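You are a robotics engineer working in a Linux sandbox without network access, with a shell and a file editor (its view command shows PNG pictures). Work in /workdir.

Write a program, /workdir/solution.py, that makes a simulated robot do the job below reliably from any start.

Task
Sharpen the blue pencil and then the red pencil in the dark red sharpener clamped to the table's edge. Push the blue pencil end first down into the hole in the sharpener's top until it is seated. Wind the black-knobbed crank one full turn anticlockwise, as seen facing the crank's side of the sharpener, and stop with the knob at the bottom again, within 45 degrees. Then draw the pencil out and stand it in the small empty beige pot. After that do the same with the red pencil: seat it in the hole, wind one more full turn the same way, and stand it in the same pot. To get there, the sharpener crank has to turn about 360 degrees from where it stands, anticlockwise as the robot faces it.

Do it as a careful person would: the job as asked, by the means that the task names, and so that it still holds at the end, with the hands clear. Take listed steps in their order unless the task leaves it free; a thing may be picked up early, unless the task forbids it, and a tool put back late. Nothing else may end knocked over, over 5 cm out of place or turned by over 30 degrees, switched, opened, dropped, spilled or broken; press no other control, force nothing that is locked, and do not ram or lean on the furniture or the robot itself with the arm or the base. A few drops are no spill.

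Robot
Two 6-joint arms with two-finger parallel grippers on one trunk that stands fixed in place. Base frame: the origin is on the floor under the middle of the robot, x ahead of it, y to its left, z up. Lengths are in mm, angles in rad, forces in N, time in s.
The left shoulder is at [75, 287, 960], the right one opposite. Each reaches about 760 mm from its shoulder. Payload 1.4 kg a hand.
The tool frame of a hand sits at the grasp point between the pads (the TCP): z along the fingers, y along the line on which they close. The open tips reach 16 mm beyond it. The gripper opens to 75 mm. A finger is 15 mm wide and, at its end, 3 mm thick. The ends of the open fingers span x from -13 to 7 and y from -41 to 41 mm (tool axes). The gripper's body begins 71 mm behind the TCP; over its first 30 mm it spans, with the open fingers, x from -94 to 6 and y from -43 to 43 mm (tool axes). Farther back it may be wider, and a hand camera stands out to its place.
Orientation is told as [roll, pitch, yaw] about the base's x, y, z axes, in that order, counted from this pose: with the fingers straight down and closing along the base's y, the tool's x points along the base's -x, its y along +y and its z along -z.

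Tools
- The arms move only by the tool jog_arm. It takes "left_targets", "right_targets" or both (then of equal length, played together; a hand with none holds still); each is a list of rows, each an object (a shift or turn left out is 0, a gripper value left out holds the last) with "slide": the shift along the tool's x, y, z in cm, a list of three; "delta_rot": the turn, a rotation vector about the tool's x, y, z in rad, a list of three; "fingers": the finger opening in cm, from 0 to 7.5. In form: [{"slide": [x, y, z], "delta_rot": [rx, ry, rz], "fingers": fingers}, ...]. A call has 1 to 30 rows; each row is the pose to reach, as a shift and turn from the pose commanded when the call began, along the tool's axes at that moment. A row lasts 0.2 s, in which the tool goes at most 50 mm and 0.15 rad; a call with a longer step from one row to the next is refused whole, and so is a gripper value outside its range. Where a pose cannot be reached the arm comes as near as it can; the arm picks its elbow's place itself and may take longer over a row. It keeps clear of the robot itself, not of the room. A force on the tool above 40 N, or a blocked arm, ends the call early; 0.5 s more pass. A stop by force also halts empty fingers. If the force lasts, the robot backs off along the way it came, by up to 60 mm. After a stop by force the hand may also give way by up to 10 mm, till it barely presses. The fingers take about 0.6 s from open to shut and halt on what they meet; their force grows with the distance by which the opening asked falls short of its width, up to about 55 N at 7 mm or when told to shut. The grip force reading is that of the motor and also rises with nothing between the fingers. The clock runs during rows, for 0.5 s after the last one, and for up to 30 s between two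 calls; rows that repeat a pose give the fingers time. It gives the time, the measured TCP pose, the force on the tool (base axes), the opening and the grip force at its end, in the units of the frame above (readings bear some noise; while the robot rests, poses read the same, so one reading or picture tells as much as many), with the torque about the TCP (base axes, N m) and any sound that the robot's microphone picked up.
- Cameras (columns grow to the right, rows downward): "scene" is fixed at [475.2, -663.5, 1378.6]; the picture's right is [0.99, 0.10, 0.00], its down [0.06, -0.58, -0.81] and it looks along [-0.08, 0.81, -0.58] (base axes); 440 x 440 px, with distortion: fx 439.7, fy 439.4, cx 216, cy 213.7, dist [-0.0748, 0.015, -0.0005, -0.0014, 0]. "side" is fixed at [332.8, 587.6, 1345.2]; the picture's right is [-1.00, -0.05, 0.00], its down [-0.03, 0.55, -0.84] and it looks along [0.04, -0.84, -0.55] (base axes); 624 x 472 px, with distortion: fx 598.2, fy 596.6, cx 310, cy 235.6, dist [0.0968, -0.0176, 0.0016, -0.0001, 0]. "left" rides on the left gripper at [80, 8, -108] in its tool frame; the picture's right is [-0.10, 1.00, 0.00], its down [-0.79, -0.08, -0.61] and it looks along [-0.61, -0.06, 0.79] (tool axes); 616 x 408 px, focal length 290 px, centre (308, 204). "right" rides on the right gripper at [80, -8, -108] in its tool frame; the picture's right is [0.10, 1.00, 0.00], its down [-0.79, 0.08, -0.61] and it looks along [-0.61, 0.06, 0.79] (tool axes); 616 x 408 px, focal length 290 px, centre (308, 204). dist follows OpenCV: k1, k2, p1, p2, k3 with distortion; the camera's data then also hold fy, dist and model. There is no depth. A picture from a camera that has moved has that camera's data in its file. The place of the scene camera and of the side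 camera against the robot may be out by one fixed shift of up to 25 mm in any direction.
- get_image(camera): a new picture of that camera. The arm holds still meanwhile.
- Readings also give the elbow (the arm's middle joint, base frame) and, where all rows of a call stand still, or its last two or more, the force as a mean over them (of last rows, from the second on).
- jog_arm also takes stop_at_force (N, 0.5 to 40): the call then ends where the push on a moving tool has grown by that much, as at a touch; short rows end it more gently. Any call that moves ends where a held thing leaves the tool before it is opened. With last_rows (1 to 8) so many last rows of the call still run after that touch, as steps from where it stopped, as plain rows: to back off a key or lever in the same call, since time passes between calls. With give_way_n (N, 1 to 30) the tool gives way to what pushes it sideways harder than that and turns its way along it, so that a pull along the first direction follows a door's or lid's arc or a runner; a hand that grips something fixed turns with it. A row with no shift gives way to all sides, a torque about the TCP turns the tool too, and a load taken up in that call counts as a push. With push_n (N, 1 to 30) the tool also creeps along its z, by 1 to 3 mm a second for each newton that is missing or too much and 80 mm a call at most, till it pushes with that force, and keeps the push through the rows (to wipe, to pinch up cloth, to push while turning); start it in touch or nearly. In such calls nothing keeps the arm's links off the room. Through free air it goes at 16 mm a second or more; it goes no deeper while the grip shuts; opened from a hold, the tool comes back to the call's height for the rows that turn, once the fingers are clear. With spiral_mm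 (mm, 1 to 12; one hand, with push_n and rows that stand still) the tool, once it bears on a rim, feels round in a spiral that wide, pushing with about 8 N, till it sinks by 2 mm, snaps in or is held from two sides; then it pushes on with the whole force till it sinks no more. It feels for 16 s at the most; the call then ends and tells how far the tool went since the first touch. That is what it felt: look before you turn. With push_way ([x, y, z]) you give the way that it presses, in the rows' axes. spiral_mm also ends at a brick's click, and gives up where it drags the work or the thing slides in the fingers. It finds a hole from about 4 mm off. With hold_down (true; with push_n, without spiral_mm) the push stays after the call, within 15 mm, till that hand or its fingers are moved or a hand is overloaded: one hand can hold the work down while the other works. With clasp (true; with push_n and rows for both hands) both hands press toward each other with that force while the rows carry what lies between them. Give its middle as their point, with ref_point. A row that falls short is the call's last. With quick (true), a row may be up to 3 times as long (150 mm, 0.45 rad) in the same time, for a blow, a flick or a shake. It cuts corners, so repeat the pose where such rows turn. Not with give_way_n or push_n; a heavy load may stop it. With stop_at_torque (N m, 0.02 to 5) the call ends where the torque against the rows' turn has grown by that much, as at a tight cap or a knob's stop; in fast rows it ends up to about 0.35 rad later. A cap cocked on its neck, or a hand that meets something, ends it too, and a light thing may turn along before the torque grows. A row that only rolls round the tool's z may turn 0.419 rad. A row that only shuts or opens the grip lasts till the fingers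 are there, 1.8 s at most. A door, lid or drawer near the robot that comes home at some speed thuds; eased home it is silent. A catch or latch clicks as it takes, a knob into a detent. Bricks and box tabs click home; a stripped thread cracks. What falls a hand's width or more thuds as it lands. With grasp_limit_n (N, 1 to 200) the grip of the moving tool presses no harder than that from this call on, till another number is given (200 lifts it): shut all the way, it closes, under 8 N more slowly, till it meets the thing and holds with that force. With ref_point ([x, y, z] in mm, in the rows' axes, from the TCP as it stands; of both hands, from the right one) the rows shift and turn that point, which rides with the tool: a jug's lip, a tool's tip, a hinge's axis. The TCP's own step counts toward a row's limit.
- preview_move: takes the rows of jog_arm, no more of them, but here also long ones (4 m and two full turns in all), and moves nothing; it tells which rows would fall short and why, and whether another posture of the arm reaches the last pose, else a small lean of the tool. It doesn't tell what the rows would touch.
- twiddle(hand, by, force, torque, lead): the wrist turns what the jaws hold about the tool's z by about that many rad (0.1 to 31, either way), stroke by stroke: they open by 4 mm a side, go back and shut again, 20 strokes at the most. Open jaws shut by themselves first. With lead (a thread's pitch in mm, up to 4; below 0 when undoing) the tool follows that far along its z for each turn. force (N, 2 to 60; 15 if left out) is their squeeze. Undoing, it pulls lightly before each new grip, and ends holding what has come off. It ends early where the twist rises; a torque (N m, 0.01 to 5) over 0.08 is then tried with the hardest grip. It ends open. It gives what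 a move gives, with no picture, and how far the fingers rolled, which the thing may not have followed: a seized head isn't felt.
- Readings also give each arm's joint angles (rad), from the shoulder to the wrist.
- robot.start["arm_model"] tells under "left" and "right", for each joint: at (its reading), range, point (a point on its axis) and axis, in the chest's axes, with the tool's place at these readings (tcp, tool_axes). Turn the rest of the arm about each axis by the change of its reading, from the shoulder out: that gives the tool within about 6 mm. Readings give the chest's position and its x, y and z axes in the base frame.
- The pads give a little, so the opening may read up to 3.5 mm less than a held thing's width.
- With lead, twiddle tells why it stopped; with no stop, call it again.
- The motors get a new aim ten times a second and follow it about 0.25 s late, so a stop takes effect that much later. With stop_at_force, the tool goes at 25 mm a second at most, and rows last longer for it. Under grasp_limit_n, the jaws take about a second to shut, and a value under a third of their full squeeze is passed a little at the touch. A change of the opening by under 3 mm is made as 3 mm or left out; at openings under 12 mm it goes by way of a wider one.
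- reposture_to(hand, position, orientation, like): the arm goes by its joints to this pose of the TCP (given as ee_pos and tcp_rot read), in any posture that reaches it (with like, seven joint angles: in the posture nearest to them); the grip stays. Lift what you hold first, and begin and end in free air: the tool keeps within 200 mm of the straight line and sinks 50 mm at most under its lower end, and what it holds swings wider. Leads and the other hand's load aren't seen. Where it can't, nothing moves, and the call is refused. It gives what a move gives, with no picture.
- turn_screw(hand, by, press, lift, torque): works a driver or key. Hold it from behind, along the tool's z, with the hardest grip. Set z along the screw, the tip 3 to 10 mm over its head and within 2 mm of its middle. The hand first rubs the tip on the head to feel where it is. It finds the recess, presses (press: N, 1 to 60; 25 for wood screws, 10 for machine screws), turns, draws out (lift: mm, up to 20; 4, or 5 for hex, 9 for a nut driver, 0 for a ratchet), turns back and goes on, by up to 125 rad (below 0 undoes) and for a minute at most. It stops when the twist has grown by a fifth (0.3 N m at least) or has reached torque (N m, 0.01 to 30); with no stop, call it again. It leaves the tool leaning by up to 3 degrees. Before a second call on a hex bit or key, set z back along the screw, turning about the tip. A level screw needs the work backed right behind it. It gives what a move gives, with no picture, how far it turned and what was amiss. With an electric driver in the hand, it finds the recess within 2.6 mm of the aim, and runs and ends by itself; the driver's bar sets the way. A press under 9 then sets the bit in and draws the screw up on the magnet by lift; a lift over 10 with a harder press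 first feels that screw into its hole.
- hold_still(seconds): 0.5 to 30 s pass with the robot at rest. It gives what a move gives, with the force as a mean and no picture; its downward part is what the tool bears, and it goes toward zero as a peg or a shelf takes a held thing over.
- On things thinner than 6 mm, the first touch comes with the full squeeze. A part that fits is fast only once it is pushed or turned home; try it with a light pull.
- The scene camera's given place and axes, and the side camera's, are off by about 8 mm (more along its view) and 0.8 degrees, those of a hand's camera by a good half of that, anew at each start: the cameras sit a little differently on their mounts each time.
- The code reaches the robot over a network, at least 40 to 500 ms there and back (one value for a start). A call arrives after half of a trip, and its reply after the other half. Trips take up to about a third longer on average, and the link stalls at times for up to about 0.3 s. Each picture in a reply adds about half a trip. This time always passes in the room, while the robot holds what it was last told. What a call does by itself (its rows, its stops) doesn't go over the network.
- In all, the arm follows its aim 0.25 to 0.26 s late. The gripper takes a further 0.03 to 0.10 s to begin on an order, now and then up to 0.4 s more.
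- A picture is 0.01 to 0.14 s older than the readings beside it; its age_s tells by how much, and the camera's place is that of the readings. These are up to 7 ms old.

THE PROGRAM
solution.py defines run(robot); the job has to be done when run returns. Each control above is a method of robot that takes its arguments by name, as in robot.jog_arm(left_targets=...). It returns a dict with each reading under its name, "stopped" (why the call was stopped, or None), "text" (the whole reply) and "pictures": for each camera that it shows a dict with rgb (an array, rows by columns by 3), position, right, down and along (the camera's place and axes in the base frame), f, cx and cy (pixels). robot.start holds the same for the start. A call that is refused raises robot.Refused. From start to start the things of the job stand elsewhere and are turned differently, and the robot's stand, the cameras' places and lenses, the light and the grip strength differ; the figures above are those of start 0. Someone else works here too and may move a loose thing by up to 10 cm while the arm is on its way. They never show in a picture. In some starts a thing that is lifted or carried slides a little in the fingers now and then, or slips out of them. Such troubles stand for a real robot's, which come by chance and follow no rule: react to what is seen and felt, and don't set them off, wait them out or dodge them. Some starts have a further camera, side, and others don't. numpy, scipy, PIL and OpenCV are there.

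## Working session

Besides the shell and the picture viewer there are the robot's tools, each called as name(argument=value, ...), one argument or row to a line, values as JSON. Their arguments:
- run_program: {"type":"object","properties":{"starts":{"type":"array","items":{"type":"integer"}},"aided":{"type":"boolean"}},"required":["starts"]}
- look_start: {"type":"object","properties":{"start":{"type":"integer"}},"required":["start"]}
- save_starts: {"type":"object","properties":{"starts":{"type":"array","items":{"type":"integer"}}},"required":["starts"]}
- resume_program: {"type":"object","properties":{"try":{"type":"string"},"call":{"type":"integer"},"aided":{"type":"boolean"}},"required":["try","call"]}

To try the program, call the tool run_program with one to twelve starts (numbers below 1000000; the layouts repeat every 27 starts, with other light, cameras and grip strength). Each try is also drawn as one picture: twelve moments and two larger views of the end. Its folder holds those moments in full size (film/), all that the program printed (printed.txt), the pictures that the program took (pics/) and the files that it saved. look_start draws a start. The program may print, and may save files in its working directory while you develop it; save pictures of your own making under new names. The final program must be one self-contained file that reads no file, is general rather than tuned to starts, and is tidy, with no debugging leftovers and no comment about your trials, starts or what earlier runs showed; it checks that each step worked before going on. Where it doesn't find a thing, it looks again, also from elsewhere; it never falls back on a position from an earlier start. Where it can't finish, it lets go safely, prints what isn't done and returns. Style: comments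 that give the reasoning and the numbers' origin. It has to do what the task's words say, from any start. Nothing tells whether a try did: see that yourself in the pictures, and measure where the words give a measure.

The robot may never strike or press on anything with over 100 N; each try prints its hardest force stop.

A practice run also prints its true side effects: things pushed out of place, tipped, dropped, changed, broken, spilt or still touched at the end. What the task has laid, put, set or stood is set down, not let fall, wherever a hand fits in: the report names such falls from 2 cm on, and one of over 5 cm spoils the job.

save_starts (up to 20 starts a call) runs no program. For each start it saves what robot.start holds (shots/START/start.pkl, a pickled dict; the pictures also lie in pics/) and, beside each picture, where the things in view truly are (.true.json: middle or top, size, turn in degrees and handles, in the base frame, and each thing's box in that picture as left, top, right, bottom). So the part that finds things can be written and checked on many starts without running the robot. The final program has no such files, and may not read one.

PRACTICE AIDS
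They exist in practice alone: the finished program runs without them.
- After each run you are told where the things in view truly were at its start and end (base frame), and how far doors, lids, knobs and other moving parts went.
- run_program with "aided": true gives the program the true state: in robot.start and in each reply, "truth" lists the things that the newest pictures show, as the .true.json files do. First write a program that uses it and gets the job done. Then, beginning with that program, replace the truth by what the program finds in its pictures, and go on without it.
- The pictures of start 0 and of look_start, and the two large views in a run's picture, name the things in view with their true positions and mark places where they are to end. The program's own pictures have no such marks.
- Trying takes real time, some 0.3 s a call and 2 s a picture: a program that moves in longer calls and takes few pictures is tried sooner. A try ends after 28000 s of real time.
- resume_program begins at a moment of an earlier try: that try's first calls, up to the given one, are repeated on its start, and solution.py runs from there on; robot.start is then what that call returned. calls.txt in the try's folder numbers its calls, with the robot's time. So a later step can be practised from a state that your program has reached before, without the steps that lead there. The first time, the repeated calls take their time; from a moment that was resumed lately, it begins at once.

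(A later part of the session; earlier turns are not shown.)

```bash
cd /workdir/dev/src; cat d_table.py e_find.py
```

```text
# ---------------------------------------------------------------- cameras against the table

class Table:
    """Ties all cameras and both arms to the table top. The given camera poses are centimetres
    and degrees out, far too much for an 11 mm hole; the wood grain, which every camera sees,
    gives each picture's pose to about half a millimetre."""

    def __init__(self, views, arms):
        self.arms, self.views = arms, views
        self.height = 750.0     # the usual for a table: a weak hint that the fit may overrule
        grains = [Grain(view, self.height) for view in views]
        pairs = {}
        for a, b in itertools.combinations(range(len(views)), 2):
            found = match_marks(grains[a].spots(self.height), grains[a].looks,
                                grains[b].spots(self.height), grains[b].looks, 90)
            if len(found):
                pairs[a, b] = found
        if len(pairs) < len(views):
            raise Trouble("the pictures could not be matched on the table top")
        self.adjust(grains, pairs)
        self.fixed = {view.name: view.pose for view in views if view.q is None}
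        self.marks = [(grain.spots(self.height), grain.looks) for grain in grains
                      if grain.view.q is not None]
        for i, grain in enumerate(grains):
            if grain.view.q is not None:
                self.teach(grain.view, grain.flat[::20], grain.spots(self.height)[::20])

    def adjust(self, grains, pairs):
        """Fit the table's height, the arms' errors and every camera pose to the matched marks."""
        first, second, flat_a, flat_b = [], [], [], []
        for (a, b), found in pairs.items():
            found = found[::len(found) // 80 + 1]
            first += [a] * len(found)
            second += [b] * len(found)
            flat_a.append(grains[a].flat[found[:, 0]])
            flat_b.append(grains[b].flat[found[:, 1]])
        flat_a, flat_b = np.concatenate(flat_a), np.concatenate(flat_b)
        n = len(ERROR_SPREAD)

        def unpack(x):
            changes = dict(zip(SIDES, x[1:1 + 2 * n].reshape(2, n) * ERROR_SPREAD))
            poses = []
            for view, own in zip(self.views, x[1 + 2 * n:].reshape(-1, 6)):
                if view.q is None:      # a fixed camera is out by some 20 mm and 0.8 degrees
                    poses.append(view.given @ small_pose(own[:3] * 20, own[3:] * 0.014))
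                else:
                    arm = self.arms[view.name]
                    poses.append(arm.true_camera(view.q, arm.errors + changes[view.name],
                                                 own * PLAY_SPREAD))
            return self.height + 4 * x[0], changes, np.array(poses)

        def handed_over(flat, poses, height):
            rays = np.einsum("nij,nj->ni", poses[second, :3, :3], np.insert(flat, 2, 1.0, axis=1))
            return flat_view(poses[first], on_plane(poses[second, :3, 3], rays, height))

        # A mark is good to half a pixel in either picture; both errors are counted in the first.
        poses = np.array([view.pose for view in self.views])
        noise = 0.5 / np.array([view.focal[0] for view in self.views])
        spread = np.stack([handed_over(flat_b + noise[second, None] * step, poses, self.height)
                           - handed_over(flat_b, poses, self.height) for step in np.eye(2)], -1)
        cover = spread @ spread.transpose(0, 2, 1) + noise[first, None, None] ** 2 * np.eye(2)
        weights = np.linalg.inv(np.linalg.cholesky(cover))

        def residuals(x, shape):
            height, changes, poses = unpack(x)
            off = np.einsum("nij,nj->ni", weights, handed_over(flat_b, poses, height) - flat_a)
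            return np.concatenate([shape(off), tamed(x[:1]), x[1 + 2 * n:]]
                                  + [self.arms[s].firmness @ changes[s] for s in SIDES])

        x = np.zeros(1 + 2 * n + 6 * len(self.views))
        for shape in (lambda off: off.ravel() / 10, tamed):     # roughly first, then in earnest
            fit = least_squares(residuals, x, args=(shape,), max_nfev=10, ftol=1e-4)
            x = fit.x
        self.misfit = np.median(np.abs(fit.fun[:2 * len(first)]))
        self.height, _, poses = unpack(x)
        for view, pose in zip(self.views, poses):
            view.pose = pose

    def teach(self, view, flat, spots):
        """Correct a hand's view, and its arm, by marks of known place. The marks share the
        errors of their map, so all together count as no more than 40."""
        arm = self.arms[view.name]
        share = min(1.0, np.sqrt(40 / len(flat)))
        arm.learn(lambda errors, play: share * tamed(
            (flat_view(arm.true_camera(view.q, errors, play), spots) - flat) * view.focal / 0.6))
        view.pose = arm.true_camera(view.q, arm.errors, arm.play)

    def locate(self, view):
        """Give a new view its true pose: by the grain where it shows, else by the arm alone."""
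        if view.q is None:
            view.pose = self.fixed[view.name]
            return
        arm = self.arms[view.name]
        view.pose = arm.true_camera(view.q, arm.errors, np.zeros(6))
        grain = Grain(view, self.height)
        here = grain.spots(self.height)
        flat, spots = [], []
        for known, looks in self.marks:
            found = match_marks(here, grain.looks, known, looks, 20)
            flat += list(grain.flat[found[:, 0]])
            spots += list(known[found[:, 1]])
        view.count = len(flat)
        if flat:
            self.teach(view, np.array(flat), np.array(spots))


# ---------------------------------------------------------------- finding things

# Sizes of the things (mm), measured in pictures that had been tied to the table.
PENCIL_LENGTH, PENCIL_WIDTH = 175.0, 7.5
FUNNEL_HEIGHT, FUNNEL_RADIUS, CROWN_RADIUS, BORE_DEPTH = 100.0, 10.5, 20.0, 38.0
KNOB_HEIGHT, KNOB_RADIUS, KNOB_OUT, CRANK_RADIUS = 22.0, 8.0, 66.0, 36.0
POT_HEIGHT, POT_INSIDE, POT_OUTSIDE, POT_FLOOR = 80.0, 28.0, 33.0, 5.0


def tint(view, colour):
    """How red, blue, black or pale each pixel is. The first two are 0 for grey and for wood,
    whose green lies midway between its red and blue, and about 0.2 for the paints."""
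    r, g, b = blur(view.rgb, 0.6).transpose(2, 0, 1)
    light = r + g + b + 40      # the 40 keeps the grain of dark pixels from passing as colour
    if colour == "red":
        return np.maximum(np.minimum(r - 2 * g + b, r - b) / light, 0)
    if colour == "blue":
        return np.maximum((b - r) / light, 0)
    if colour == "black":
        return np.clip(2 - 12 * np.abs(r - b) / light, 0, 1) * np.clip(2.5 - light / 200, 0, 1)
    return np.log(light) / 3


def likeness(image, rings, step):
    """Normalised correlation with a round pattern, given as (from radius, to radius, value)."""
    size = int(rings[-1][1] / step) + 1
    radius = step * np.hypot(*np.mgrid[-size:size + 1, -size:size + 1])
    parts = [np.clip(np.minimum(radius - a + step * (a == 0), b - radius) / step + 0.5, 0, 1)
             for a, b, _ in rings]
    mask = sum(parts) / np.sum(parts)
    pattern = sum(part * ring[2] for part, ring in zip(parts, rings)) / np.sum(parts)
    mean = pattern.sum()
    pattern = (pattern - mean * mask) / np.sqrt(mean - mean ** 2)
    spread = cv2.filter2D(image ** 2, -1, mask) - cv2.filter2D(image, -1, mask) ** 2
    return cv2.filter2D(image, -1, pattern) / np.sqrt(np.maximum(spread, 0) + 0.02 ** 2)


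def find_round(views, images, rings, centre, reach, step, ball=False):
    """The place within reach (x, y, z) of centre on which most views agree for a level circle
    or a ball, and each view's likeness there. Sharper views count for more."""
    places = centre + np.stack(np.meshgrid(
        *[step * np.arange(-(r // step), r // step + 1) for r in reach], indexing="ij"), -1)
    votes, total = np.zeros((len(views),) + places.shape[:3]), 0
    for vote, view, image in zip(votes, views, images):
        sight = view.eye - centre
        normal = unit(sight) if ball else UP
        if normal @ unit(sight) < 0.25:     # too flat a view of the circle
            continue
        across = unit(np.cross(normal, [1.0, 0.01, 0.0]))
        plane = step * np.array([across, np.cross(normal, across)])
        rays = places - view.eye
        met = (sight - rays * (sight @ normal / (rays @ normal))[..., None]) @ plane.T / step ** 2
        margin = rings[-1][1] / step + 2
        low, high = np.floor(met.min((0, 1, 2)) - margin), met.max((0, 1, 2)) + margin
        grid = np.dstack(np.mgrid[low[0]:high[0], low[1]:high[1]])
        like = likeness(view.sample(image, centre + grid @ plane), rings, step)
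        vote[:] = ndimage.map_coordinates(like, np.moveaxis(met - low, -1, 0), order=1)
        total = total + np.maximum(vote, 0) ** 2 * min(1.0, view.focal[0] / np.linalg.norm(sight))
    best = np.unravel_index(np.argmax(total), places.shape[:3])
    return places[best], votes[(slice(None),) + best]


def find_hole(views, height):
    """The middle of the funnel's rim, or None. The sharpener is the one red thing that is tall:
    only there do all views meet red 75 mm up. Its funnel is a bare disc in a red crown."""
    reds = [np.minimum(tint(view, "red"), 0.12) for view in views]
    tall = blur(sum(view.from_above(red / 0.12 - 2 * view.wood() * (red < 0.06), height + 75)
                    for view, red in zip(views, reds)), 10)
    spot = np.unravel_index(np.argmax(tall), tall.shape)
    hole = np.array([GRID_X[spot], GRID_Y[spot], height + FUNNEL_HEIGHT])
    rings = [(0, FUNNEL_RADIUS, 0), (FUNNEL_RADIUS, CROWN_RADIUS - 2, 1)]
    hole, _ = find_round(views, reds, rings, hole, (30, 30, 16), 1.5)
    hole, votes = find_round(views, reds, rings, hole, (3, 3, 3), 0.3)
    return hole if np.sum(votes > 0.5) >= 2 else None


def find_knob(views, near, reach):
    """The middle of the crank's knob, a black ball, or None."""
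    blacks = [tint(view, "black") for view in views]
    rings = [(0, KNOB_RADIUS, 1), (KNOB_RADIUS, KNOB_RADIUS + 5, 0)]
    knob, _ = find_round(views, blacks, rings, near, reach, 1.5, ball=True)
    knob, votes = find_round(views, blacks, rings, knob, (3, 3, 3), 0.5, ball=True)
    find_knob.votes = votes
    return knob if np.sum(votes > 0.5) >= 2 else None


def find_pot(views, near, reach):
    """The middle of the pot's rim, or None. The rim faces the lamps, so it is a ring paler
    than what lies on either side."""
    pales = [tint(view, "pale") for view in views]
    rings = [(POT_INSIDE - 6, POT_INSIDE, 0), (POT_INSIDE, POT_OUTSIDE, 1),
             (POT_OUTSIDE, POT_OUTSIDE + 4, 0)]
    pot, _ = find_round(views, pales, rings, near, reach, 2.0)
    pot, votes = find_round(views, pales, rings, pot, (4, 4, 4), 0.8)
    find_pot.votes = votes
    return pot if np.sum(votes > 0.4) >= 2 else None


def ridge(image, step):
    """What a pencil's width of each row has more than the stronger of its two sides."""
    core = ndimage.uniform_filter1d(image, int(5 / step) | 1, axis=1)
    side = round(8 / step)
    return np.maximum(core - np.maximum(np.roll(core, side, 1), np.roll(core, -side, 1)), 0)


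def find_lying(views, colour, height):
    """Both ends, roughly, of the best stripe of that colour and a pencil's length on the table."""
    height += PENCIL_WIDTH / 2
    top = sum(view.from_above(np.minimum(tint(view, colour), 0.15), height) for view in views)
    top = cv2.copyMakeBorder(blur(top, 1)[::2, ::2], 120, 120, 70, 70, cv2.BORDER_CONSTANT)
    best = (-1, None)
    for angle in np.arange(0, 180, 2.0):
        turn = cv2.getRotationMatrix2D((top.shape[1] / 2, top.shape[0] / 2), angle, 1)
        score = cv2.blur(ridge(cv2.warpAffine(top, turn, top.shape[::-1]), 2),
                         (1, int(PENCIL_LENGTH / 2)))
        _, most, _, (column, row) = cv2.minMaxLoc(score)
        if most > best[0]:
            ends = [[column, row + way * PENCIL_LENGTH / 4, 1] for way in (-1, 1)]
            best = (most, ends @ cv2.invertAffineTransform(turn).T)
    spots = 2 * (best[1][:, ::-1] - [120, 70]) + [GRID_X[0, 0], GRID_Y[0, 0]]
    return np.insert(spots, 2, height, axis=1)


ALONG = np.arange(-70.0, PENCIL_LENGTH + 70)       # stations (mm) from a pencil's first end


def strip(view, image, ends, reach):
    """The picture straightened along a pencil, at 1 mm along and 0.5 mm across, and the
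    points at which it was read."""
    way = unit(ends[1] - ends[0])
    across = unit(np.cross(way, ends[0] - view.eye))
    offsets = np.arange(-reach - 12, reach + 12.1, 0.5)
    points = ends[0] + ALONG[:, None, None] * way + offsets[:, None] * across
    return view.sample(image, points), points


def trace(view, image, ends, reach):
    """Two points on sight lines that meet the pencil's axis, if 35 mm of it show within reach."""
    band, points = strip(view, image, ends, reach)
    crest = np.minimum(ridge(band, 0.5), 0.1)
    crest[:, :24] = crest[:, -24:] = 0
    weight = np.where((ALONG > 0) & (ALONG < PENCIL_LENGTH), 1, 0.3)
    rows, middle = np.arange(len(ALONG)), len(ALONG) / 2
    best = (0, None)
    for slope in np.arange(-reach, reach + 0.1) * 4 / PENCIL_LENGTH:
        shear = np.array([[1, -slope, slope * middle], [0, 1, 0]])
        sums = weight @ cv2.warpAffine(crest, shear, crest.shape[::-1])
        if sums.max() > best[0]:
            best = (sums.max(), np.argmax(sums) + slope * (rows - middle))
    if best[1] is None:
        return None
    columns = np.clip(np.round(best[1]).astype(int)[:, None] + np.arange(-16, 17), 0,
                      band.shape[1] - 1)
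    height = crest[rows, columns[:, 16]]
    good = ndimage.binary_erosion(height > max(0.025, 0.5 * height.max()), np.ones(7))
    if good.sum() < 35 - 6:
        return None
    # The flanks are taken at half height, so that a gleaming face doesn't pull the middle aside.
    cut = band[rows[:, None], columns][good]
    floor = np.maximum(cut[:, :3].mean(1), cut[:, -3:].mean(1))[:, None]
    cut = np.clip((cut - floor) / (np.ptp(cut, axis=1, keepdims=True) + 1e-3), 0.15, 0.5) - 0.1499
    rows, centres = rows[good], np.sum(cut * columns[good], 1) / cut.sum(1)
    for limit in (3, 1.5):
        line = np.polyfit(rows, centres, 1)
        off = np.abs(np.polyval(line, rows) - centres)
        keep = off <= max(limit, np.percentile(off, 70))
        rows, centres = rows[keep], centres[keep]
    rows = np.percentile(rows, [10, 90]).astype(int)
    across = points[0, 1] - points[0, 0]
    return points[rows, 0] + np.polyval(line, rows)[:, None] * across


def find_pencil(views, colour, ends, doubt, reach, sure_end):
    """Both ends of the pencil that is within reach of a guess, or None. doubt(ends) gives the
    residuals of what else is known of its place. If it doesn't show in full, it is measured
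    from the end sure_end (0 or 1). Also tells which views showed it."""
    images = [tint(view, colour) for view in views]
    traces = {i: trace(view, images[i], ends, reach) for i, view in enumerate(views)}
    traces = {i: points for i, points in traces.items() if points is not None}
    way = unit(ends[1] - ends[0])
    across = np.linalg.svd(way[None])[2][1:]

    def misses(line, i):
        rays = traces[i] - views[i].eye
        # Half a millimetre for the view's pose, and as much as 0.4 pixels cover.
        spread = 0.5 + 0.4 * np.linalg.norm(rays, axis=1) / views[i].focal[0]
        return unit(np.cross(rays, line[1] - line[0])) @ (line[0] - views[i].eye) / spread

    def residuals(x):
        line = ends + x.reshape(2, 2) @ across
        return np.concatenate([doubt(line)] + [tamed(misses(line, i)) for i in traces])

    while traces:
        line = ends + least_squares(residuals, np.zeros(4)).x.reshape(2, 2) @ across
        worst = max(traces, key=lambda i: np.abs(misses(line, i)).max())
        if np.abs(misses(line, worst)).max() < 4:
            break
        del traces[worst]
    if not traces:
        return None, []
    # The ends are left to the sharper views; blur draws a pencil out.
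    sharp = {i: views[i].focal[0] / np.linalg.norm(line[0] - views[i].eye) for i in traces}
    shown = np.zeros(len(ALONG), bool)
    for i in traces:
        crest = ridge(strip(views[i], images[i], line, 2)[0], 0.5)[:, 24:-24].max(1)
        if sharp[i] > 0.7 * max(sharp.values()) and crest.max() > 0.02:
            shown |= crest > 0.5 * np.median(crest[crest > 0.02])
    shown = ndimage.binary_opening(shown, np.ones(4))
    span = int(PENCIL_LENGTH) + 10
    first = np.argmax(np.convolve(shown, np.ones(span), "valid"))
    stations = ALONG[first:first + span][shown[first:first + span]]
    if not len(stations):
        return None, []
    starts = [stations[0] - 0.5, stations[-1] + 0.5 - PENCIL_LENGTH]
    find_pencil.info = (starts, {i: misses(line, i) for i in traces})
    start = np.mean(starts) if starts[0] - starts[1] < 4 else starts[sure_end]
    way = unit(line[1] - line[0])
    return line[0] + np.outer([start, start + PENCIL_LENGTH], way), [views[i] for i in traces]
```

```bash
cd /workdir/dev/src; cat f_room.py g_job.py z_rec.py
```

```text
# ---------------------------------------------------------------- keeping clear

# The hand as balls (x, y, z, radius in tool axes), drawn round it as the fixed cameras show it.
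# A finger's y counts outward from its pad; its first two balls may go down to the table.
FINGER_BALLS = np.array([[-3, 2, 11, 7], [-5, 5, -8, 9], [-15, 9, -33, 15], [-10, 18, -58, 17],
                         [-45, 15, -55, 18], [-82, 15, -62, 14]], float)
HAND_BALLS = np.array([[-78, -28, -85, 19], [-78, 28, -85, 19], [-10, -28, -85, 19],
                       [-10, 28, -85, 19], [-44, 0, -115, 32], [-44, 0, -155, 32],
                       [-44, 0, -195, 34], [-100, 0, -190, 40], [10, 0, -115, 12],
                       [45, 0, -115, 12], [86, 0, -116, 22]], float)
# The sharpener as upright rounded blocks (middle, half sides, rounding, height), seen from its
# hole with the crank on the negative first axis: body, dome, crank, knob, drawer knob, clamp.
SHARPENER = [((0, 0), (29, 34), 4, 64), ((0, 0), (0, 0), 28, FUNNEL_HEIGHT), ((-40, 0), (7, 0), 3, 62),
             ((-60, 0), (6, 0), KNOB_RADIUS, KNOB_HEIGHT + KNOB_RADIUS),
             ((0, -42), (0, 6), 6, 28), ((0, 44), (0, 6), 4, 40)]
CELL = 8.0      # mm, the grain of the map of things


def pencil_points(ends):
    return np.linspace(ends[0], ends[1], 15)


def arm_balls(arm, q, width, held=None):
    """Middles and radii of balls that fill an arm from the elbow on, and a pencil that it holds."""
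    fingers = FINGER_BALLS + [0, width / 2, 0, 0]
    balls = [np.stack([fingers, fingers * [1, -1, 1, 1]], 1).reshape(-1, 4), HAND_BALLS]
    if held is not None:
        balls.insert(0, np.insert(pencil_points(held), 3, PENCIL_WIDTH / 2, axis=1))
    balls = np.concatenate(balls)
    tool, joints, _ = arm.chain.place(q)
    share = np.linspace(0, 1, 6)[:, None]
    forearm = joints[..., 3:4, :] * (1 - share) + joints[..., 2:3, :] * share
    return (np.concatenate([carry(tool, balls[:, :3]), forearm], -2),
            np.concatenate([balls[:, 3], np.full(6, 42.0)]))


class Room:
    """What stands on the table. The things of the job are known shapes; anything else is
    whatever space no camera could see the wood through."""

    def __init__(self, views, height, hole, knob, pot, pencils):
        self.height, self.hole, self.knob, self.pot = height, hole, knob, pot
        self.pencils = pencils  # ends of the pencils that are in no hand, by colour
        self.corner = np.array([GRID_X[0, 0], GRID_Y[0, 0], height + CELL / 2])
        shape = (int(GRID_X.shape[0] / CELL), int(GRID_X.shape[1] / CELL), int(230 / CELL))
        self.cells = self.corner + CELL * np.moveaxis(np.indices(shape), 0, -1)
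        self.empty, self.witnesses = self.known(self.cells) < 25, np.zeros(shape)
        self.carve(views)

    def carve(self, views):
        shape = self.empty.shape
        for view in views:
            # Under warm light white passes for wood, but it is far paler than the wood beside it.
            r, _, b = blur(view.rgb, 1.0).transpose(2, 0, 1)
            depth, wood = 1 - b / (r + 1), view.wood()
            if wood.mean() < 0.15:
                continue
            wood &= depth > 0.85 * np.median(depth[wood])
            layers = np.dstack([ndimage.binary_erosion(wood), tint(view, "black") < 0.5])
            sight = view.sample(layers, self.cells.reshape(shape[0], -1, 3)).reshape(shape + (2,))
            self.empty |= sight[..., 0] > 0.5
            # Black is the robot itself, and a flat line of sight would end on a wall anyway.
            self.witnesses += sight[..., 1] * (unit(view.eye - self.cells)[..., 2] > 0.35)
        full = ~self.empty & (self.witnesses > 1.5)
        # Nothing floats: a cell counts within 40 mm beside and 64 mm above a solid column.
        solid = np.logical_and.accumulate(full, axis=2).sum(2)
        solid = ndimage.grey_dilation(np.where(solid > 2, solid + 8, 0), size=11)
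        full &= np.arange(shape[2]) < solid[..., None]
        parts, _ = ndimage.label(full)
        full &= np.isin(parts, parts[..., 0])
        self.free = ndimage.distance_transform_edt(~full) * CELL - CELL / 2

    def known(self, points):
        """Distance from the sharpener, the pot and the pencils."""
        inward = unit((self.hole - self.knob) * [1, 1, 0])
        local = (points - self.hole) @ np.column_stack([inward, np.cross(UP, inward)])
        parts = [(local - middle, *rest) for middle, *rest in SHARPENER]
        parts.append(((points - self.pot)[..., :2], (0, 0), POT_OUTSIDE, POT_HEIGHT))
        distances = []
        for offset, half, radius, top in parts:
            out = np.linalg.norm(np.maximum(np.abs(offset) - half, 0), axis=-1) - radius
            over = points[..., 2] - self.height - top
            distances.append(np.hypot(np.maximum(out, 0), np.maximum(over, 0))
                             + np.minimum(np.maximum(out, over), 0))
        for ends in self.pencils.values():
            distances.append(cKDTree(pencil_points(ends)).query(points)[0] - PENCIL_WIDTH / 2)
        return np.min(distances, 0)

    def distance(self, points):
        index = np.moveaxis((points - self.corner) / CELL, -1, 0)
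        above = np.maximum(index[2] - self.free.shape[2], 0) * CELL
        return np.minimum(self.known(points), above + ndimage.map_coordinates(
            self.free, index, order=1, mode="nearest"))

    def ease(self, arm, poses, width, held=None, other=None):
        """How comfortably an arm takes these poses: 1 with 30 mm and 0.2 rad to spare, 0 where
        it touches something or a joint is at its end."""
        q, miss = arm.chain.solve(np.array(poses), arm.chain.rest_q)
        middles, radii = arm_balls(arm, q, width, held)
        room = self.distance(middles) - radii
        body = slice(-len(HAND_BALLS) - 2 * len(FINGER_BALLS) - 2, None)
        room[..., body] = np.minimum(room, middles[..., 2] - self.height - radii)[..., body]
        if other is not None:
            # The arms are held 15 mm farther apart, since both may be off.
            others, sizes = arm_balls(other, other.q, other.width)
            apart = np.linalg.norm(middles[..., None, :] - others, axis=-1) - sizes
            room = np.minimum(room, apart.min(-1) - radii - 15)
        self.dbg = room, arm.chain.slack(q - arm.errors[ZEROS])
        ease = np.minimum(room.min(-1) / 30, arm.chain.slack(q - arm.errors[ZEROS]) / 0.2)
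        return np.where(miss < 1, np.minimum(ease, 1), -9)


# ---------------------------------------------------------------- the job

# Hand poses (place, heading, pitch) that show the near part of the table from four sides.
SURVEY = [{"left": ([370, 130, 1000], -25, 20), "right": ([370, -130, 1000], 25, 20)},
          {"left": ([480, 200, 1000], -75, 25), "right": ([490, -150, 1020], -10, 28)}]
# Where an idle hand waits, out of the other's way and with the work in view.
ASIDE = {"left": ([360, 260, 1020], -45, 15), "right": ([360, -270, 1020], 35, 15)}
HEADINGS = np.arange(-120.0, 121, 10)
HOVER = 60.0        # mm above a lying pencil, from where the hand's camera sees 150 mm round it
NARROW = 24.0       # mm: an opening that takes a pencil with 8 mm to spare on either side


def best_of(scores):
    return np.unravel_index(np.argmax(scores), np.shape(scores))


def bring(held, tip, way, heading):
    """The hand's pose that puts a held pencil's lower end at tip and points it along way."""
    own = unit(held[1] - held[0])
    axes = hand_pose(np.zeros(3), heading, np.degrees(np.arctan2(-own[0], -own[2])))[:3, :3]
    turn = np.cross(axes @ own, way)
    turn *= np.arctan2(np.linalg.norm(turn), axes @ own @ way) / (np.linalg.norm(turn) + 1e-9)
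    axes = Rotation.from_rotvec(turn).as_matrix() @ axes
    return make_pose(axes, tip - axes @ held[0])


def in_hand(pose, ends):
    return carry(np.linalg.inv(pose), ends)


class Job:
    def __init__(self, robot):
        self.robot, self.link = robot, Link(robot)
        self.arms = {side: Arm(self.link, side) for side in SIDES}
        self.fixed = [name for name in robot.start["pictures"] if name not in SIDES]
        self.table = self.room = None

    def other(self, arm):
        return self.arms[SIDES[arm.side == "left"]]

    # ---- looking

    def view(self, name, data):
        view = View(name, data)
        if name in SIDES:
            view.q = self.arms[name].q
        if self.table:
            self.table.locate(view)
        note_view(view)
        return view

    def look(self, *names):
        return [self.view(name, self.robot.get_image(camera=name)["pictures"][name])
                for name in names]

    def survey(self):
        views = [self.view(name, data) for name, data in self.robot.start["pictures"].items()]
        for stop in SURVEY:
            for side in SIDES:
                self.arms[side].move(hand_pose(*stop[side]))
            views += self.look(*SIDES)
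        for side in SIDES:
            self.arms[side].seat_camera([view for view in views if view.name == side])
        self.table = Table(views, self.arms)
        height = self.table.height
        hole = find_hole(views, height)
        pot = find_pot(views, np.array([575, -75, height + POT_HEIGHT]), (330, 430, 4))
        if hole is None or pot is None:
            raise Trouble("the sharpener or the pot was not found")
        knob = find_knob(views, hole + [-KNOB_OUT, 0, KNOB_HEIGHT - FUNNEL_HEIGHT], (12, 35, 9))
        if knob is None:
            raise Trouble("the crank's knob was not found")
        pencils = {colour: self.see_lying(views, colour) for colour in ("blue", "red")}
        self.room = Room(views, height, hole, knob, pot, pencils)
        note("survey", height, hole, knob - hole, pot)

    def see_lying(self, views, colour):
        guess = find_lying(views, colour, self.table.height)
        ends, _ = find_pencil(views, colour, guess, lambda ends: ends[:, 2] - guess[:, 2], 15, 1)
        return ends

    # ---- moving about

    def travel(self, arm, goal, fingers=None):
        """Take a hand to a pose through free air, by the first way that has room to spare."""
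        start, width = arm.pose, max(arm.width, fingers or 0)
        aside = hand_pose(*ASIDE[arm.side])

        def raised(pose, rise):
            return shifted(pose, UP * max(0, min(start[2, 3], goal[2, 3]) + rise - pose[2, 3]))

        routes = [[goal]]
        routes += [[raised(start, rise), raised(goal, rise), goal] for rise in (50, 100, 160, 220)]
        routes += [[raised(start, rise), aside, raised(goal, rise), goal] for rise in (60, 150)]
        eases = []
        for route in routes:
            poses = [start]
            for pose in route:
                poses += between(poses[-1], pose, 15, 0.1)
            ease = self.room.ease(arm, poses, width, arm.held, self.other(arm))
            # Near its two ends a route can't be roomier than they are.
            steps = 0.25 * np.arange(len(poses))
            asked = np.minimum(0.8, np.minimum(ease[0] + steps, ease[-1] + steps[::-1]) - 0.25)
            eases.append(np.min(ease - asked))
            if eases[-1] >= 0:
                break
        note("travel", arm.side, np.array(eases) * 10)
        if max(eases) < -0.6:
            raise Trouble(f"the {arm.side} hand found no free way")
        stopped = arm.move(*routes[np.argmax(eases)], fingers=fingers)
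        if stopped:
            raise Trouble(f"the {arm.side} hand was stopped on its way: {stopped}")

    def step_aside(self, arm):
        self.travel(arm, hand_pose(*ASIDE[arm.side]))

    def watch(self, arm, target, heading):
        """Place an empty hand so that what stands at target shows between its open fingers,
        looking as nearly along heading as it can."""
        poses, scores = [], []
        for turn, back in itertools.product(HEADINGS, (100, 140, 190)):
            poses.append(hand_pose(target - back * level(turn) + (0.6 * back + 35) * UP, turn, 35))
            scores.append(-abs(turn - heading) / 80 - back / 400)
        ease = self.room.ease(arm, poses, OPEN, other=self.other(arm))
        best = np.argmax(scores + 2 * np.minimum(ease, 0.8))
        note("watch", arm.side, heading, heading_of(poses[best][:3, 2]), ease[best])
        self.travel(arm, poses[best], OPEN)

    # ---- a pencil from the table into the sharpener

    def plan_pick(self, ends):
        """Choose the arm, its grip on a lying pencil and the heading of its hand over the hole.
        The end that is to go down points to the camera's side: only so can the wrist raise it."""
        seat = self.room.hole - BORE_DEPTH * UP
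        plans = []
        for arm in self.arms.values():
            picks, holds, likes = [], [], []
            for lean, roll, length, (tip, top) in itertools.product(
                    (-20, -10, 0, 10, 20), (-8, 0, 8), (70, 85, 100, 115), (ends, ends[::-1])):
                way = unit((top - tip) * [1, 1, 0])
                pose = (small_pose(np.zeros(3), np.radians(roll) * way)
                        @ hand_pose(np.zeros(3), heading_of(way), -lean))
                # The lowest corner of the fingertips, 20 mm wide and 16 mm out, meets the table.
                corners = carry(pose, list(itertools.product((-13, 7), (-10, 10), (16,))))
                pose[:3, 3] = tip + length * way - corners.mean(0)
                pose[2, 3] = self.table.height - corners[:, 2].min()
                picks.append(pose)
                holds.append(in_hand(pose, [tip, top]))
                likes.append(-abs(lean - 5) / 100 - abs(roll) / 25 - abs(length - 105) / 200)
            picking = np.minimum(self.room.ease(arm, picks, NARROW),
                                 self.room.ease(arm, shifted(np.array(picks), HOVER * UP), NARROW))
            keep = np.argsort(-picking - likes)[:24]
            picks, holds, likes, picking = (np.array(x)[keep] for x in (picks, holds, likes, picking))
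            poses = [[bring(held, seat, UP, heading) for heading in HEADINGS] for held in holds]
            seating = self.room.ease(arm, poses, NARROW)
            # Each hand comes from its own side, so that the other can look on at a right angle.
            aside = abs(HEADINGS - (45 if arm.side == "right" else -45)) / 200
            scores = (np.minimum(picking[:, None], seating) + (picking[:, None] + seating) / 4
                      + np.array(likes)[:, None] - aside)
            i, k = best_of(scores)
            plans.append((scores[i, k], min(picking[i], seating[i, k]), arm, picks[i], holds[i],
                          HEADINGS[k]))
            note("plan", arm.side, scores[i, k], picking[i], seating[i, k], holds[i].ravel(), HEADINGS[k])
        _, ease, *plan = max(plans, key=lambda plan: plan[0])
        if ease < 0:
            raise Trouble("no hand can get at the pencil")
        return plan

    def pick(self, colour):
        ends = self.room.pencils.pop(colour)
        arm, grasp, held, heading = self.plan_pick(ends)
        self.step_aside(self.other(arm))
        self.travel(arm, shifted(grasp, HOVER * UP), NARROW)
        for rise in (HOVER, 20):
            guess = carry(grasp, held)
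            views = self.look(arm.side)
            ends, _ = find_pencil(views, colour, guess, lambda ends: ends[:, 2] - guess[:, 2], 20, 1)
            note("relook", rise, (ends - guess).ravel(), find_pencil.info[0], np.concatenate(gap(shifted(grasp, rise * UP), arm.pose)))
            turn = np.radians(heading_of(ends[1] - ends[0]) - heading_of(guess[1] - guess[0]))
            grasp = (small_pose(ends.mean(0) * [1, 1, 0], turn * UP)
                     @ shifted(grasp, -guess.mean(0) * [1, 1, 0]))
            arm.nudge(shifted(grasp, (20 if rise > 20 else 8) * UP), mm=12)
        note("low", np.concatenate(gap(grasp, arm.pose)), arm.reading("wrist_force"))
        for rise in (2, -3):
            arm.steer(np.zeros(3), grasp[:3, 3] + rise * UP, fingers=18)
            note("down", arm.pose[:3, 3] - grasp[:3, 3], arm.reading("wrist_force"))
        arm.grip(0)
        note("grip", arm.width, arm.reading("grasp_force"), np.concatenate(gap(grasp, arm.pose)))
        arm.held = in_hand(arm.pose, ends) * [1, 0, 1]
        arm.move(shifted(grasp, HOVER * UP), mm=12)
        note("lifted", arm.width, np.concatenate(gap(shifted(grasp, HOVER * UP), arm.pose)))
        return arm, heading

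    def see_held(self, arm, colour, views, reach):
        """Measure the pencil in a hand. It lies between the pads, but may have slid and swung."""
        pose, held = arm.pose, arm.held

        def doubt(ends):
            ends = in_hand(pose, ends)
            return np.concatenate([ends[:, 1] / [6, 3], (ends - held)[:, [0, 2]].ravel() / [30, 30, 10, 10]])

        ends, seen = find_pencil(views, colour, carry(pose, held), doubt, reach, 0)
        if ends is None:
            raise Trouble(f"the {colour} pencil was not seen in the hand")
        arm.held = in_hand(pose, ends)
        note("held", (arm.held - held).ravel(), find_pencil.info, "tip-hole", ends[0] - self.room.hole)
        note_truth(self, colour, ends)

    def seat(self, arm, colour, heading):
        hole, watcher = self.room.hole, self.other(arm)
        sense = 1 if watcher.side == "right" else -1
        self.travel(arm, bring(arm.held, hole + 55 * UP, UP, heading))
        views = []
        for angle in (110, 55):
            self.watch(watcher, hole, heading + sense * angle)
            views += self.look(watcher.side)
        self.see_held(arm, colour, views + self.look(*self.fixed), 30)
        arm.nudge(bring(arm.held, hole + 34 * UP, UP, heading))
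        for rise in (26, 20, 15, 11, 7, 3, -1, -6, -14, -26, -38, -44, -44):
            stopped = arm.steer(arm.held[0], hole + rise * UP)
            ends = carry(arm.pose, arm.held)
            note("down", rise, stopped, ends[0] - hole, (ends[1] - ends[0])[:2], arm.reading("wrist_force"), "lag", (arm.aim - arm.read())[:3, 3])
            if rise in (20, 11):
                self.see_held(arm, colour, self.look(watcher.side, *self.fixed), 10)
            if rise < 0 and ends[0, 2] - hole[2] > rise + 14: break
        self.look(watcher.side)
        note_truth(self, colour, carry(arm.pose, arm.held))
        arm.grip(NARROW)
        ends, arm.held = carry(arm.pose, arm.held), None
        arm.move(arm.pose @ small_pose([0, 0, -60]), mm=15)
        self.room.pencils[colour] = ends
        self.see_standing(colour, self.look(watcher.side, *self.fixed))

    def see_standing(self, colour, views):
        """Measure the pencil in the sharpener by its upper end."""
        guess = self.room.hole + np.outer([-BORE_DEPTH, PENCIL_LENGTH - BORE_DEPTH], UP)

        def doubt(ends):
            off = (ends - guess)[:, :2]
            return np.concatenate([(0.9 * off[0] + 0.1 * off[1]) / 1.5, off[1] / 10])

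        ends, _ = find_pencil(views, colour, guess, doubt, 20, 1)
        note("standing", (ends - guess).ravel(), find_pencil.info)
        note_truth(self, colour, ends)
        self.room.pencils[colour] = ends
        return ends

    # ---- the crank

    def crank(self):
        arm, room = self.arms["left"], self.room
        inward = unit((room.hole - room.knob) * [1, 1, 0])
        right = np.cross(inward, UP)
        heading = heading_of(inward)
        self.step_aside(self.other(arm))
        self.travel(arm, hand_pose(room.knob - 45 * inward + 40 * UP, heading, 38), 36)
        views = self.look(arm.side, self.other(arm).side)
        knob = find_knob(views, room.knob, (8, 8, 8))
        note("knob", knob - room.knob, find_knob.votes)
        grasp = hand_pose(room.knob - 2 * inward, heading, 45) @ small_pose([3, 0, -8])
        arm.move(grasp @ small_pose([0, 0, -25]), mm=12)
        arm.settle(grasp @ small_pose([0, 0, -12]), 2)
        arm.settle(grasp, 2, 2)
        self.look(arm.side, self.other(arm).side)
        note("at knob", np.concatenate(gap(grasp, arm.pose)))
        arm.grip(0, grasp_limit_n=20)
        note("grip", arm.width, arm.reading("grasp_force"), np.concatenate(gap(grasp, arm.pose)))
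        start = arm.commands([grasp])[0]
        for quarter in range(4):
            angles = np.radians(90 * quarter + np.arange(10, 91, 10))
            shifts = CRANK_RADIUS * (np.outer(np.sin(angles), right) + np.outer(1 - np.cos(angles), UP))
            stopped = arm.jog(list(arm.commands([shifted(grasp, shift) for shift in shifts])))
            self.look(arm.side, self.other(arm).side)
            note("quarter", stopped, arm.width, arm.pose[:3, 3] - grasp[:3, 3] - shifts[-1], arm.reading("wrist_force"), truth_of(self, "sharpener crank").get("now"))
        arm.grip(36, grasp_limit_n=200)
        arm.move(arm.pose @ small_pose([0, 0, -50]), mm=12)
        self.look(arm.side)
        note("after", truth_of(self, "sharpener crank").get("now"))


def run(robot):
    job = Job(robot)
    job.survey()
    arm, heading = job.pick("blue")
    job.seat(arm, "blue", heading)
    job.crank()


# ---- development recorder (not part of the final program)
import pickle, time, traceback
np.set_printoptions(precision=1, suppress=True, linewidth=250)
VIEWS = []; NOTES = []
def fmt(x):
    if isinstance(x, (float, np.floating)): return "%.2f" % x if abs(x) < 3 else "%.1f" % x
    if isinstance(x, np.ndarray): return fmt(x.tolist())
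    if isinstance(x, dict): return "{" + " ".join("%s:%s" % (k, fmt(v)) for k, v in x.items()) + "}"
    if isinstance(x, (list, tuple)): return "[" + " ".join("%.1f" % v if isinstance(v, float) else fmt(v) for v in x) + "]"
    return str(x)
def note(*a):
    NOTES.append("%d %s" % (len(REC.log) - 1, " ".join(fmt(x) for x in a)))
def note_view(v): VIEWS.append((len(REC.log) - 1, v))
def truth_of(job, name):
    for x in REC.truth or []:
        if x["name"] == name: return x
    return {}
def note_truth(job, colour, ends):
    H = truth_of(job, "sharpener hole")
    if H: note_truth.off = job.room.hole - H["top"] - 38 * UP
    for x in REC.truth or []:
        if "pencil" in x["name"]:
            d = ends.mean(0) - note_truth.off - x["centre"]
            if np.linalg.norm(d) < 40: note("   est-truth", d, "tilt", x.get("tilt"), "z", x.get("foot_top_z"))
class Recorder:
    def __init__(self, robot):
        self._r = robot; self.start = robot.start; self.Refused = robot.Refused
        self.log = [("start", {}, robot.start)]; self.truth = robot.start.get("truth")
    def __getattr__(self, name):
        f = getattr(self._r, name)
        def g(**kw):
            res = f(**kw); self.log.append((name, kw, res))
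            if res.get("truth"): self.truth = res["truth"]
            if res.get("stopped"): note("STOPPED", res["stopped"])
            return res
        return g
_run = run
def run(robot):
    global REC
    REC = Recorder(robot)
    try: _run(REC)
    except Exception: note(traceback.format_exc()); print(traceback.format_exc()[-400:])
    finally:
        pickle.dump(REC.log, open("log.pkl", "wb"))
        pickle.dump([(i, v.name, v.pose) for i, v in VIEWS], open("views.pkl", "wb"))
        open("notes.txt", "w").write("\n".join(NOTES) + "\n")
```

```bash
cd /workdir/dev; cat dv.py lg.py cr.py v.py rep.py; ls ../runs/008_start6 ../runs/008_start6/pics | head -80; cat ../runs/008_start6/printed.txt | head -80
```

```text
from rep import *
from lib import tile,crop
import cv2
np.set_printoptions(precision=1,suppress=True,linewidth=170)
def names(tr):
    T={}
    for x in tr:
        n=x['name']
        if n=='new colour pencil': n='blue' if abs(x['yaw']+146)<2 else 'red'
        T[n]=x
    return T
def cached(p,G):
    log,link,arms,views=loadrun(p,G);c=pickle.load(open(p+'/poses.pkl','rb'))
    for v,q in zip(views,c['poses']): v.pose=q
    return c['height'],views,log
def show(ims,cols): cv2.imwrite('/workdir/dev/v.png',tile([np.clip(i,0,255).astype(np.uint8) for i in ims],cols)[...,::-1])
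def runviews(p,G):
    p=glob.glob('/workdir/runs/'+p)[0]
    log,link,arms,views=loadrun(p,G);c=pickle.load(open(p+'/views.pkl','rb'))
    for v,(i,n,q) in zip(views,c): assert v.name==n; v.pose=q
    return views,log,arms
import sys,pickle,glob,numpy as np
np.set_printoptions(precision=2,suppress=True,linewidth=200)
log=pickle.load(open(glob.glob(f'/workdir/runs/{sys.argv[1]}')[0]+'/log.pkl','rb'));a,b=int(sys.argv[2]),int(sys.argv[3])
for i,(n,kw,r) in list(enumerate(log))[a:b+1]:
    if n=='get_image': continue
    s='left' if 'left_targets' in kw or kw.get('hand')=='left' else 'right';rows=kw.get(s+'_targets',[{}])
    extra=[l for l in r['text'].split('\n') if not l.startswith(('left_','right_','clock','chest'))]
    print(i,s[0],'t%.1f'%r.get('clock',0),len(rows),np.round(np.array(rows[-1].get('slide',[0]))*10,1),np.array(rows[-1].get('delta_rot',[0])),{k:v for k,v in kw.items() if 'targets' not in k} or '','->',np.array(r.get(s+'_ee_pos')),np.array(r.get(s+'_joint angles',[0]*7))[[0,1,3,4,5,6]],'F',np.array(r.get(s+'_wrist_force')),r.get(s+'_grip_width'),' '.join(extra)[:300])
# cr.py RUN "i,j,k" radius scale cols [dx dy dz]: crops round the hole in the views taken at these log entries
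from dv import *
exec(source())
views,log,arms=runviews(sys.argv[1],globals());idx=[int(x) for x in sys.argv[2].split(',')];r=int(sys.argv[3]);k=float(sys.argv[4])
import re
t=open(glob.glob('/workdir/runs/'+sys.argv[1])[0]+'/notes.txt').read();hole=np.array(re.search(r'survey \S+ \[(.*?)\]',t).group(1).split(),float)
off=np.array(sys.argv[6:9],float) if len(sys.argv)>6 else np.zeros(3);ims=[]
for v in views:
    if v.i in idx:
        u=v.pixels(hole+off);im=crop(np.uint8(np.clip((v.rgb/255)**.7*255,0,255)),u[0],u[1],r,k).copy();cv2.putText(im,f'{v.i} {v.name}',(4,16),0,.55,(255,255,0),2);ims.append(im)
show(ims,int(sys.argv[5]))
import sys,glob,cv2
from lib import *
run=sys.argv[1]; pat=sys.argv[2].split(','); cols=int(sys.argv[3]); k=float(sys.argv[4]) if len(sys.argv)>4 else 1
fs=[]
for p in pat: fs+=sorted(glob.glob(f'/workdir/runs/{run}*/{p}.png'))
ims=[]
for f in fs:
    im=cv2.imread(f); im=cv2.resize(im,None,fx=k,fy=k,interpolation=cv2.INTER_AREA if k<1 else cv2.INTER_CUBIC)
    cv2.putText(im,f.split('/')[-3][:3]+' '+f.split('/')[-1][:-4],(5,18),0,0.55,(0,255,255),2); ims.append(im)
cv2.imwrite('/workdir/dev/v.png',tile(ims,cols))
import time,pickle,glob,sys,os
import numpy as np
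def source(*extra): return ''.join(open(f'/workdir/dev/src/{n}.py').read() for n in('a_geo','b_view','c_arm','d_table')+extra)
class R_: pass
def loadrun(path,G):
    "returns link, arms, list of (index, view, reply, aims)"
    log=pickle.load(open(path+'/log.pkl','rb'));r=R_();r.start=log[0][2];link=G['Link'](r)
    arms={s:G['Arm'](link,s) for s in G['SIDES']};views=[]
    for i,(n,kw,res) in enumerate(log):
        if 'left_ee_pos' in res:
            link.reply=res
            for s,a in arms.items():
                rows=kw.get(s+'_targets')
                if rows:
                    a.aim=a.read() if res['stopped'] else a.aim@G['small_pose'](np.array(rows[-1].get('slide',[0,0,0]))*10,rows[-1].get('delta_rot',[0,0,0]))
        for k,c in res.get('pictures',{}).items():
            v=G['View'](k,c);v.i=i;v.reply=link.reply;v.truth=res.get('truth')
            if k in arms: v.q=arms[k].q;v.lag=arms[k].chain.solve(arms[k].aim,v.q)[0]-v.q
            views.append(v)
    link.reply=r.start
    return log,link,arms,views
../runs/008_start6:
calls.txt
film
film.png
log.pkl
notes.txt
pics
printed.txt
solution.py
views.pkl

../runs/008_start6/pics:
000_left.json
000_left.png
000_right.json
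000_right.png
000_scene.json
000_scene.png
000_side.json
000_side.png
003_left.json
003_left.png
004_right.json
004_right.png
008_left.json
008_left.png
009_right.json
009_right.png
013_right.json
013_right.png
016_right.json
016_right.png
027_left.json
027_left.png
029_left.json
029_left.png
030_scene.json
030_scene.png
031_side.json
031_side.png
035_left.json
035_left.png
037_scene.json
037_scene.png
038_side.json
038_side.png
041_left.json
041_left.png
042_scene.json
042_scene.png
043_side.json
043_side.png
054_left.json
054_left.png
058_left.json
058_left.png
059_scene.json
059_scene.png
060_side.json
060_side.png
064_left.json
064_left.png
065_right.json
065_right.png
073_left.json
073_left.png
074_right.json
074_right.png
079_left.json
079_left.png
080_right.json
080_right.png
083_left.json
083_left.png
084_right.json
084_right.png
087_left.json
087_left.png
088_right.json
088_right.png
```

```bash
cd /workdir; cat runs/008_start6/notes.txt | cut -c1-260; cat dev/lib.py | head -40
```

```text
8 survey 749.2 [475.7 78.6 848.9] [-65.5 -1.0 -77.0] [476.2 -15.0 828.0]
8 plan left 0.18 0.28 1.00 [95.6 0.1 32.9 -76.8 0.1 2.6] -50.0
8 plan right 0.20 0.48 0.69 [67.0 -0.3 13.9 -108.0 -0.3 13.8] 50.0
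8 travel left [2.0]
9 travel right [-2.6 -2.0 -4.9 -10.4 -98.0 -3.3 -7.2]
11 relook 60.0 [-0.0 1.0 0.0 -0.2 1.0 0.0] [0.5 1.5] [3.4 -4.7 -2.7 0.0 -0.0 0.0]
13 relook 20 [0.0 0.5 0.0 -0.5 0.5 0.0] [-0.5 1.5] [0.4 -0.2 -0.0 -0.0 -0.0 -0.0]
14 low [1.1 0.2 -5.9 -0.0 0.0 -0.0] [-4.5 -6.5 1.2]
15 down [-2.0 -0.2 1.9] [0.7 -1.0 0.7]
16 down [-1.4 -0.6 0.3] [-4.5 -5.1 4.1]
17 grip 5.9 59.2 [0.4 1.9 -0.6 -0.0 0.0 -0.0]
18 lifted 5.9 [2.0 3.4 8.8 -0.0 0.0 -0.0]
18 travel right [-3.8 -1.0 -5.7 -9.7 -98.0 -2.6 -6.7]
19 watch left -60.0 -60.0 1.00
19 travel left [2.0]
21 watch left -5.0 -10.0 1.00
21 travel left [-1.2 2.0]
25 held [0.5 2.5 -1.1 0.5 1.7 0.2] [[-0.5 -19.5] {0:[-0.1 -0.6] 1:[0.1 0.1] 2:[0.2 0.3] 3:[-0.4 -0.4]}] tip-hole [-1.6 1.0 61.1]
25    est-truth [0.1 -0.6 -0.4] tilt 0 z [911.0 1086.0]
27 down 26 None [-0.5 0.7 25.1] [1.3 0.2] [-0.6 0.5 2.2] lag [0.2 -2.1 -4.9]
28 down 20 None [0.1 -0.2 20.1] [1.2 0.1] [1.8 2.5 1.3] lag [0.1 -1.9 -5.0]
31 held [1.5 1.7 0.6 1.5 1.7 0.8] [[-1.5 -1.5] {0:[-0.0 0.1] 1:[0.3 0.6] 2:[-0.1 -0.0]}] tip-hole [-0.8 1.4 18.6]
31    est-truth [0.9 -0.5 -0.9] tilt 0 z [870.0 1045.0]
32 down 15 None [-0.2 0.7 15.2] [1.5 0.4] [0.7 3.2 0.7] lag [0.1 -2.6 -5.1]
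33 down 11 None [0.5 -0.6 11.0] [1.3 0.2] [0.4 0.7 3.0] lag [-0.3 -1.9 -5.0]
36 held [0.0 -0.9 -0.2 0.0 -0.2 -0.3] [[0.5 -0.5] {0:[0.0 -0.0] 1:[0.5 0.4] 2:[0.0 -0.3]}] tip-hole [1.0 -1.3 11.0]
36    est-truth [0.4 -0.1 -0.5] tilt 0 z [862.0 1037.0]
37 down 7 None [0.7 -1.1 6.8] [0.7 0.7] [-0.1 0.7 2.5] lag [-0.9 -0.9 -4.7]
38 down 3 None [-0.5 -0.3 3.2] [0.9 0.7] [-1.1 -0.9 2.2] lag [-0.5 -0.6 -4.8]
39 down -1 None [-0.7 -1.0 -4.0] [1.9 1.3] [-0.6 -0.6 1.6] lag [-0.1 0.2 -1.7]
40 down -6 None [-1.0 -0.8 -5.8] [2.1 1.4] [-4.3 -2.9 3.4] lag [0.8 0.9 -1.9]
41 down -14 None [-1.0 -0.5 -16.4] [2.6 1.5] [-1.7 -1.5 3.7] lag [1.6 1.4 0.7]
42 down -26 None [0.5 0.7 -25.2] [2.4 1.7] [-2.3 -2.4 2.5] lag [1.2 0.7 0.0]
43 down -38 None [0.1 0.4 -36.6] [1.9 1.5] [-2.6 -1.9 3.6] lag [1.3 0.4 -1.1]
44 down -44 None [1.2 1.0 -38.3] [-0.3 -0.6] [-1.9 -2.3 3.4] lag [1.0 0.2 -6.5]
45 down -44 None [1.1 3.0 -38.2] [-2.0 -3.0] [-3.2 -2.9 5.3] lag [0.5 -1.8 -12.0]
46    est-truth [-0.9 1.5 -0.8] tilt 1 z [812.0 987.0]
51 standing [0.9 0.8 -2.5 2.0 1.1 -2.5] [[32.5 -2.5] {0:[0.3 -0.2] 1:[0.3 0.2] 2:[-0.8 -0.1]}]
51    est-truth [0.4 -1.0 -2.0] tilt 0 z [812.0 987.0]
51 travel right [2.0]
52 travel left [2.0]
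55 knob [1.5 0.5 0.0] [0.9 0.7]
63 at knob [0.0 -0.2 -0.5 -0.0 0.0 -0.0]
64 grip 15.7 17.3 [0.0 0.1 -0.1 -0.0 0.0 0.0]
67 quarter None 15.4 [-1.0 19.4 -27.2] [6.7 -0.5 -12.2] 27.6
68 STOPPED stopped in row 9 (left hand): the held thing left the tool; the commanded pose is now the measured one
70 quarter stopped in row 9 (left hand): the held thing left the tool; the commanded pose is now the measured one 0.00 [0.5 -8.5 4.3] [1.3 -2.6 0.5] 128.8
73 quarter None 0.00 [1.3 -1.1 4.0] [0.4 -0.1 2.1] 128.8
76 quarter None 0.00 [1.7 3.2 1.3] [-0.2 3.2 1.4] 128.8
79 after 111.1
import pickle,json,glob,numpy as np,cv2
def load(s): return pickle.load(open(f'/workdir/shots/{s}/start.pkl','rb'))
def truth(s):
    th={}
    for f in sorted(glob.glob(f'/workdir/shots/{s}/pics/*.true.json')):
        for t in json.load(open(f))['things']:
            n=t['name']
            if n=='new colour pencil': n='blue' if abs(t['yaw']+146)<2 else 'red'
            th[n]=t
    return th
def proj(c,P):
    P=np.atleast_2d(np.asarray(P,float))-np.asarray(c['position'])
    z=P@np.asarray(c['along']); x=P@np.asarray(c['right'])/z; y=P@np.asarray(c['down'])/z
    if 'dist' in c:
        k1,k2,p1,p2,k3=c['dist']; r2=x*x+y*y; g=1+k1*r2+k2*r2**2+k3*r2**3
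        x,y=x*g+2*p1*x*y+p2*(r2+2*x*x),y*g+p1*(r2+2*y*y)+2*p2*x*y
    return np.stack([c['f']*x+c['cx'],c.get('fy',c['f'])*y+c['cy']],1)
def tile(ims,cols):
    H=max(i.shape[0] for i in ims);W=max(i.shape[1] for i in ims)
    rows=(len(ims)+cols-1)//cols
    M=np.zeros((rows*H,cols*W,3),np.uint8)
    for k,i in enumerate(ims):
        M[k//cols*H:k//cols*H+i.shape[0],k%cols*W:k%cols*W+i.shape[1]]=i
    return M
def crop(rgb,u,v,r,k):
    im=cv2.copyMakeBorder(rgb,r,r,r,r,cv2.BORDER_CONSTANT)
    u=int(np.clip(u,0,rgb.shape[1]));v=int(np.clip(v,0,rgb.shape[0]))
    return cv2.resize(im[v:v+2*r,u:u+2*r],None,fx=k,fy=k,interpolation=cv2.INTER_CUBIC)
```

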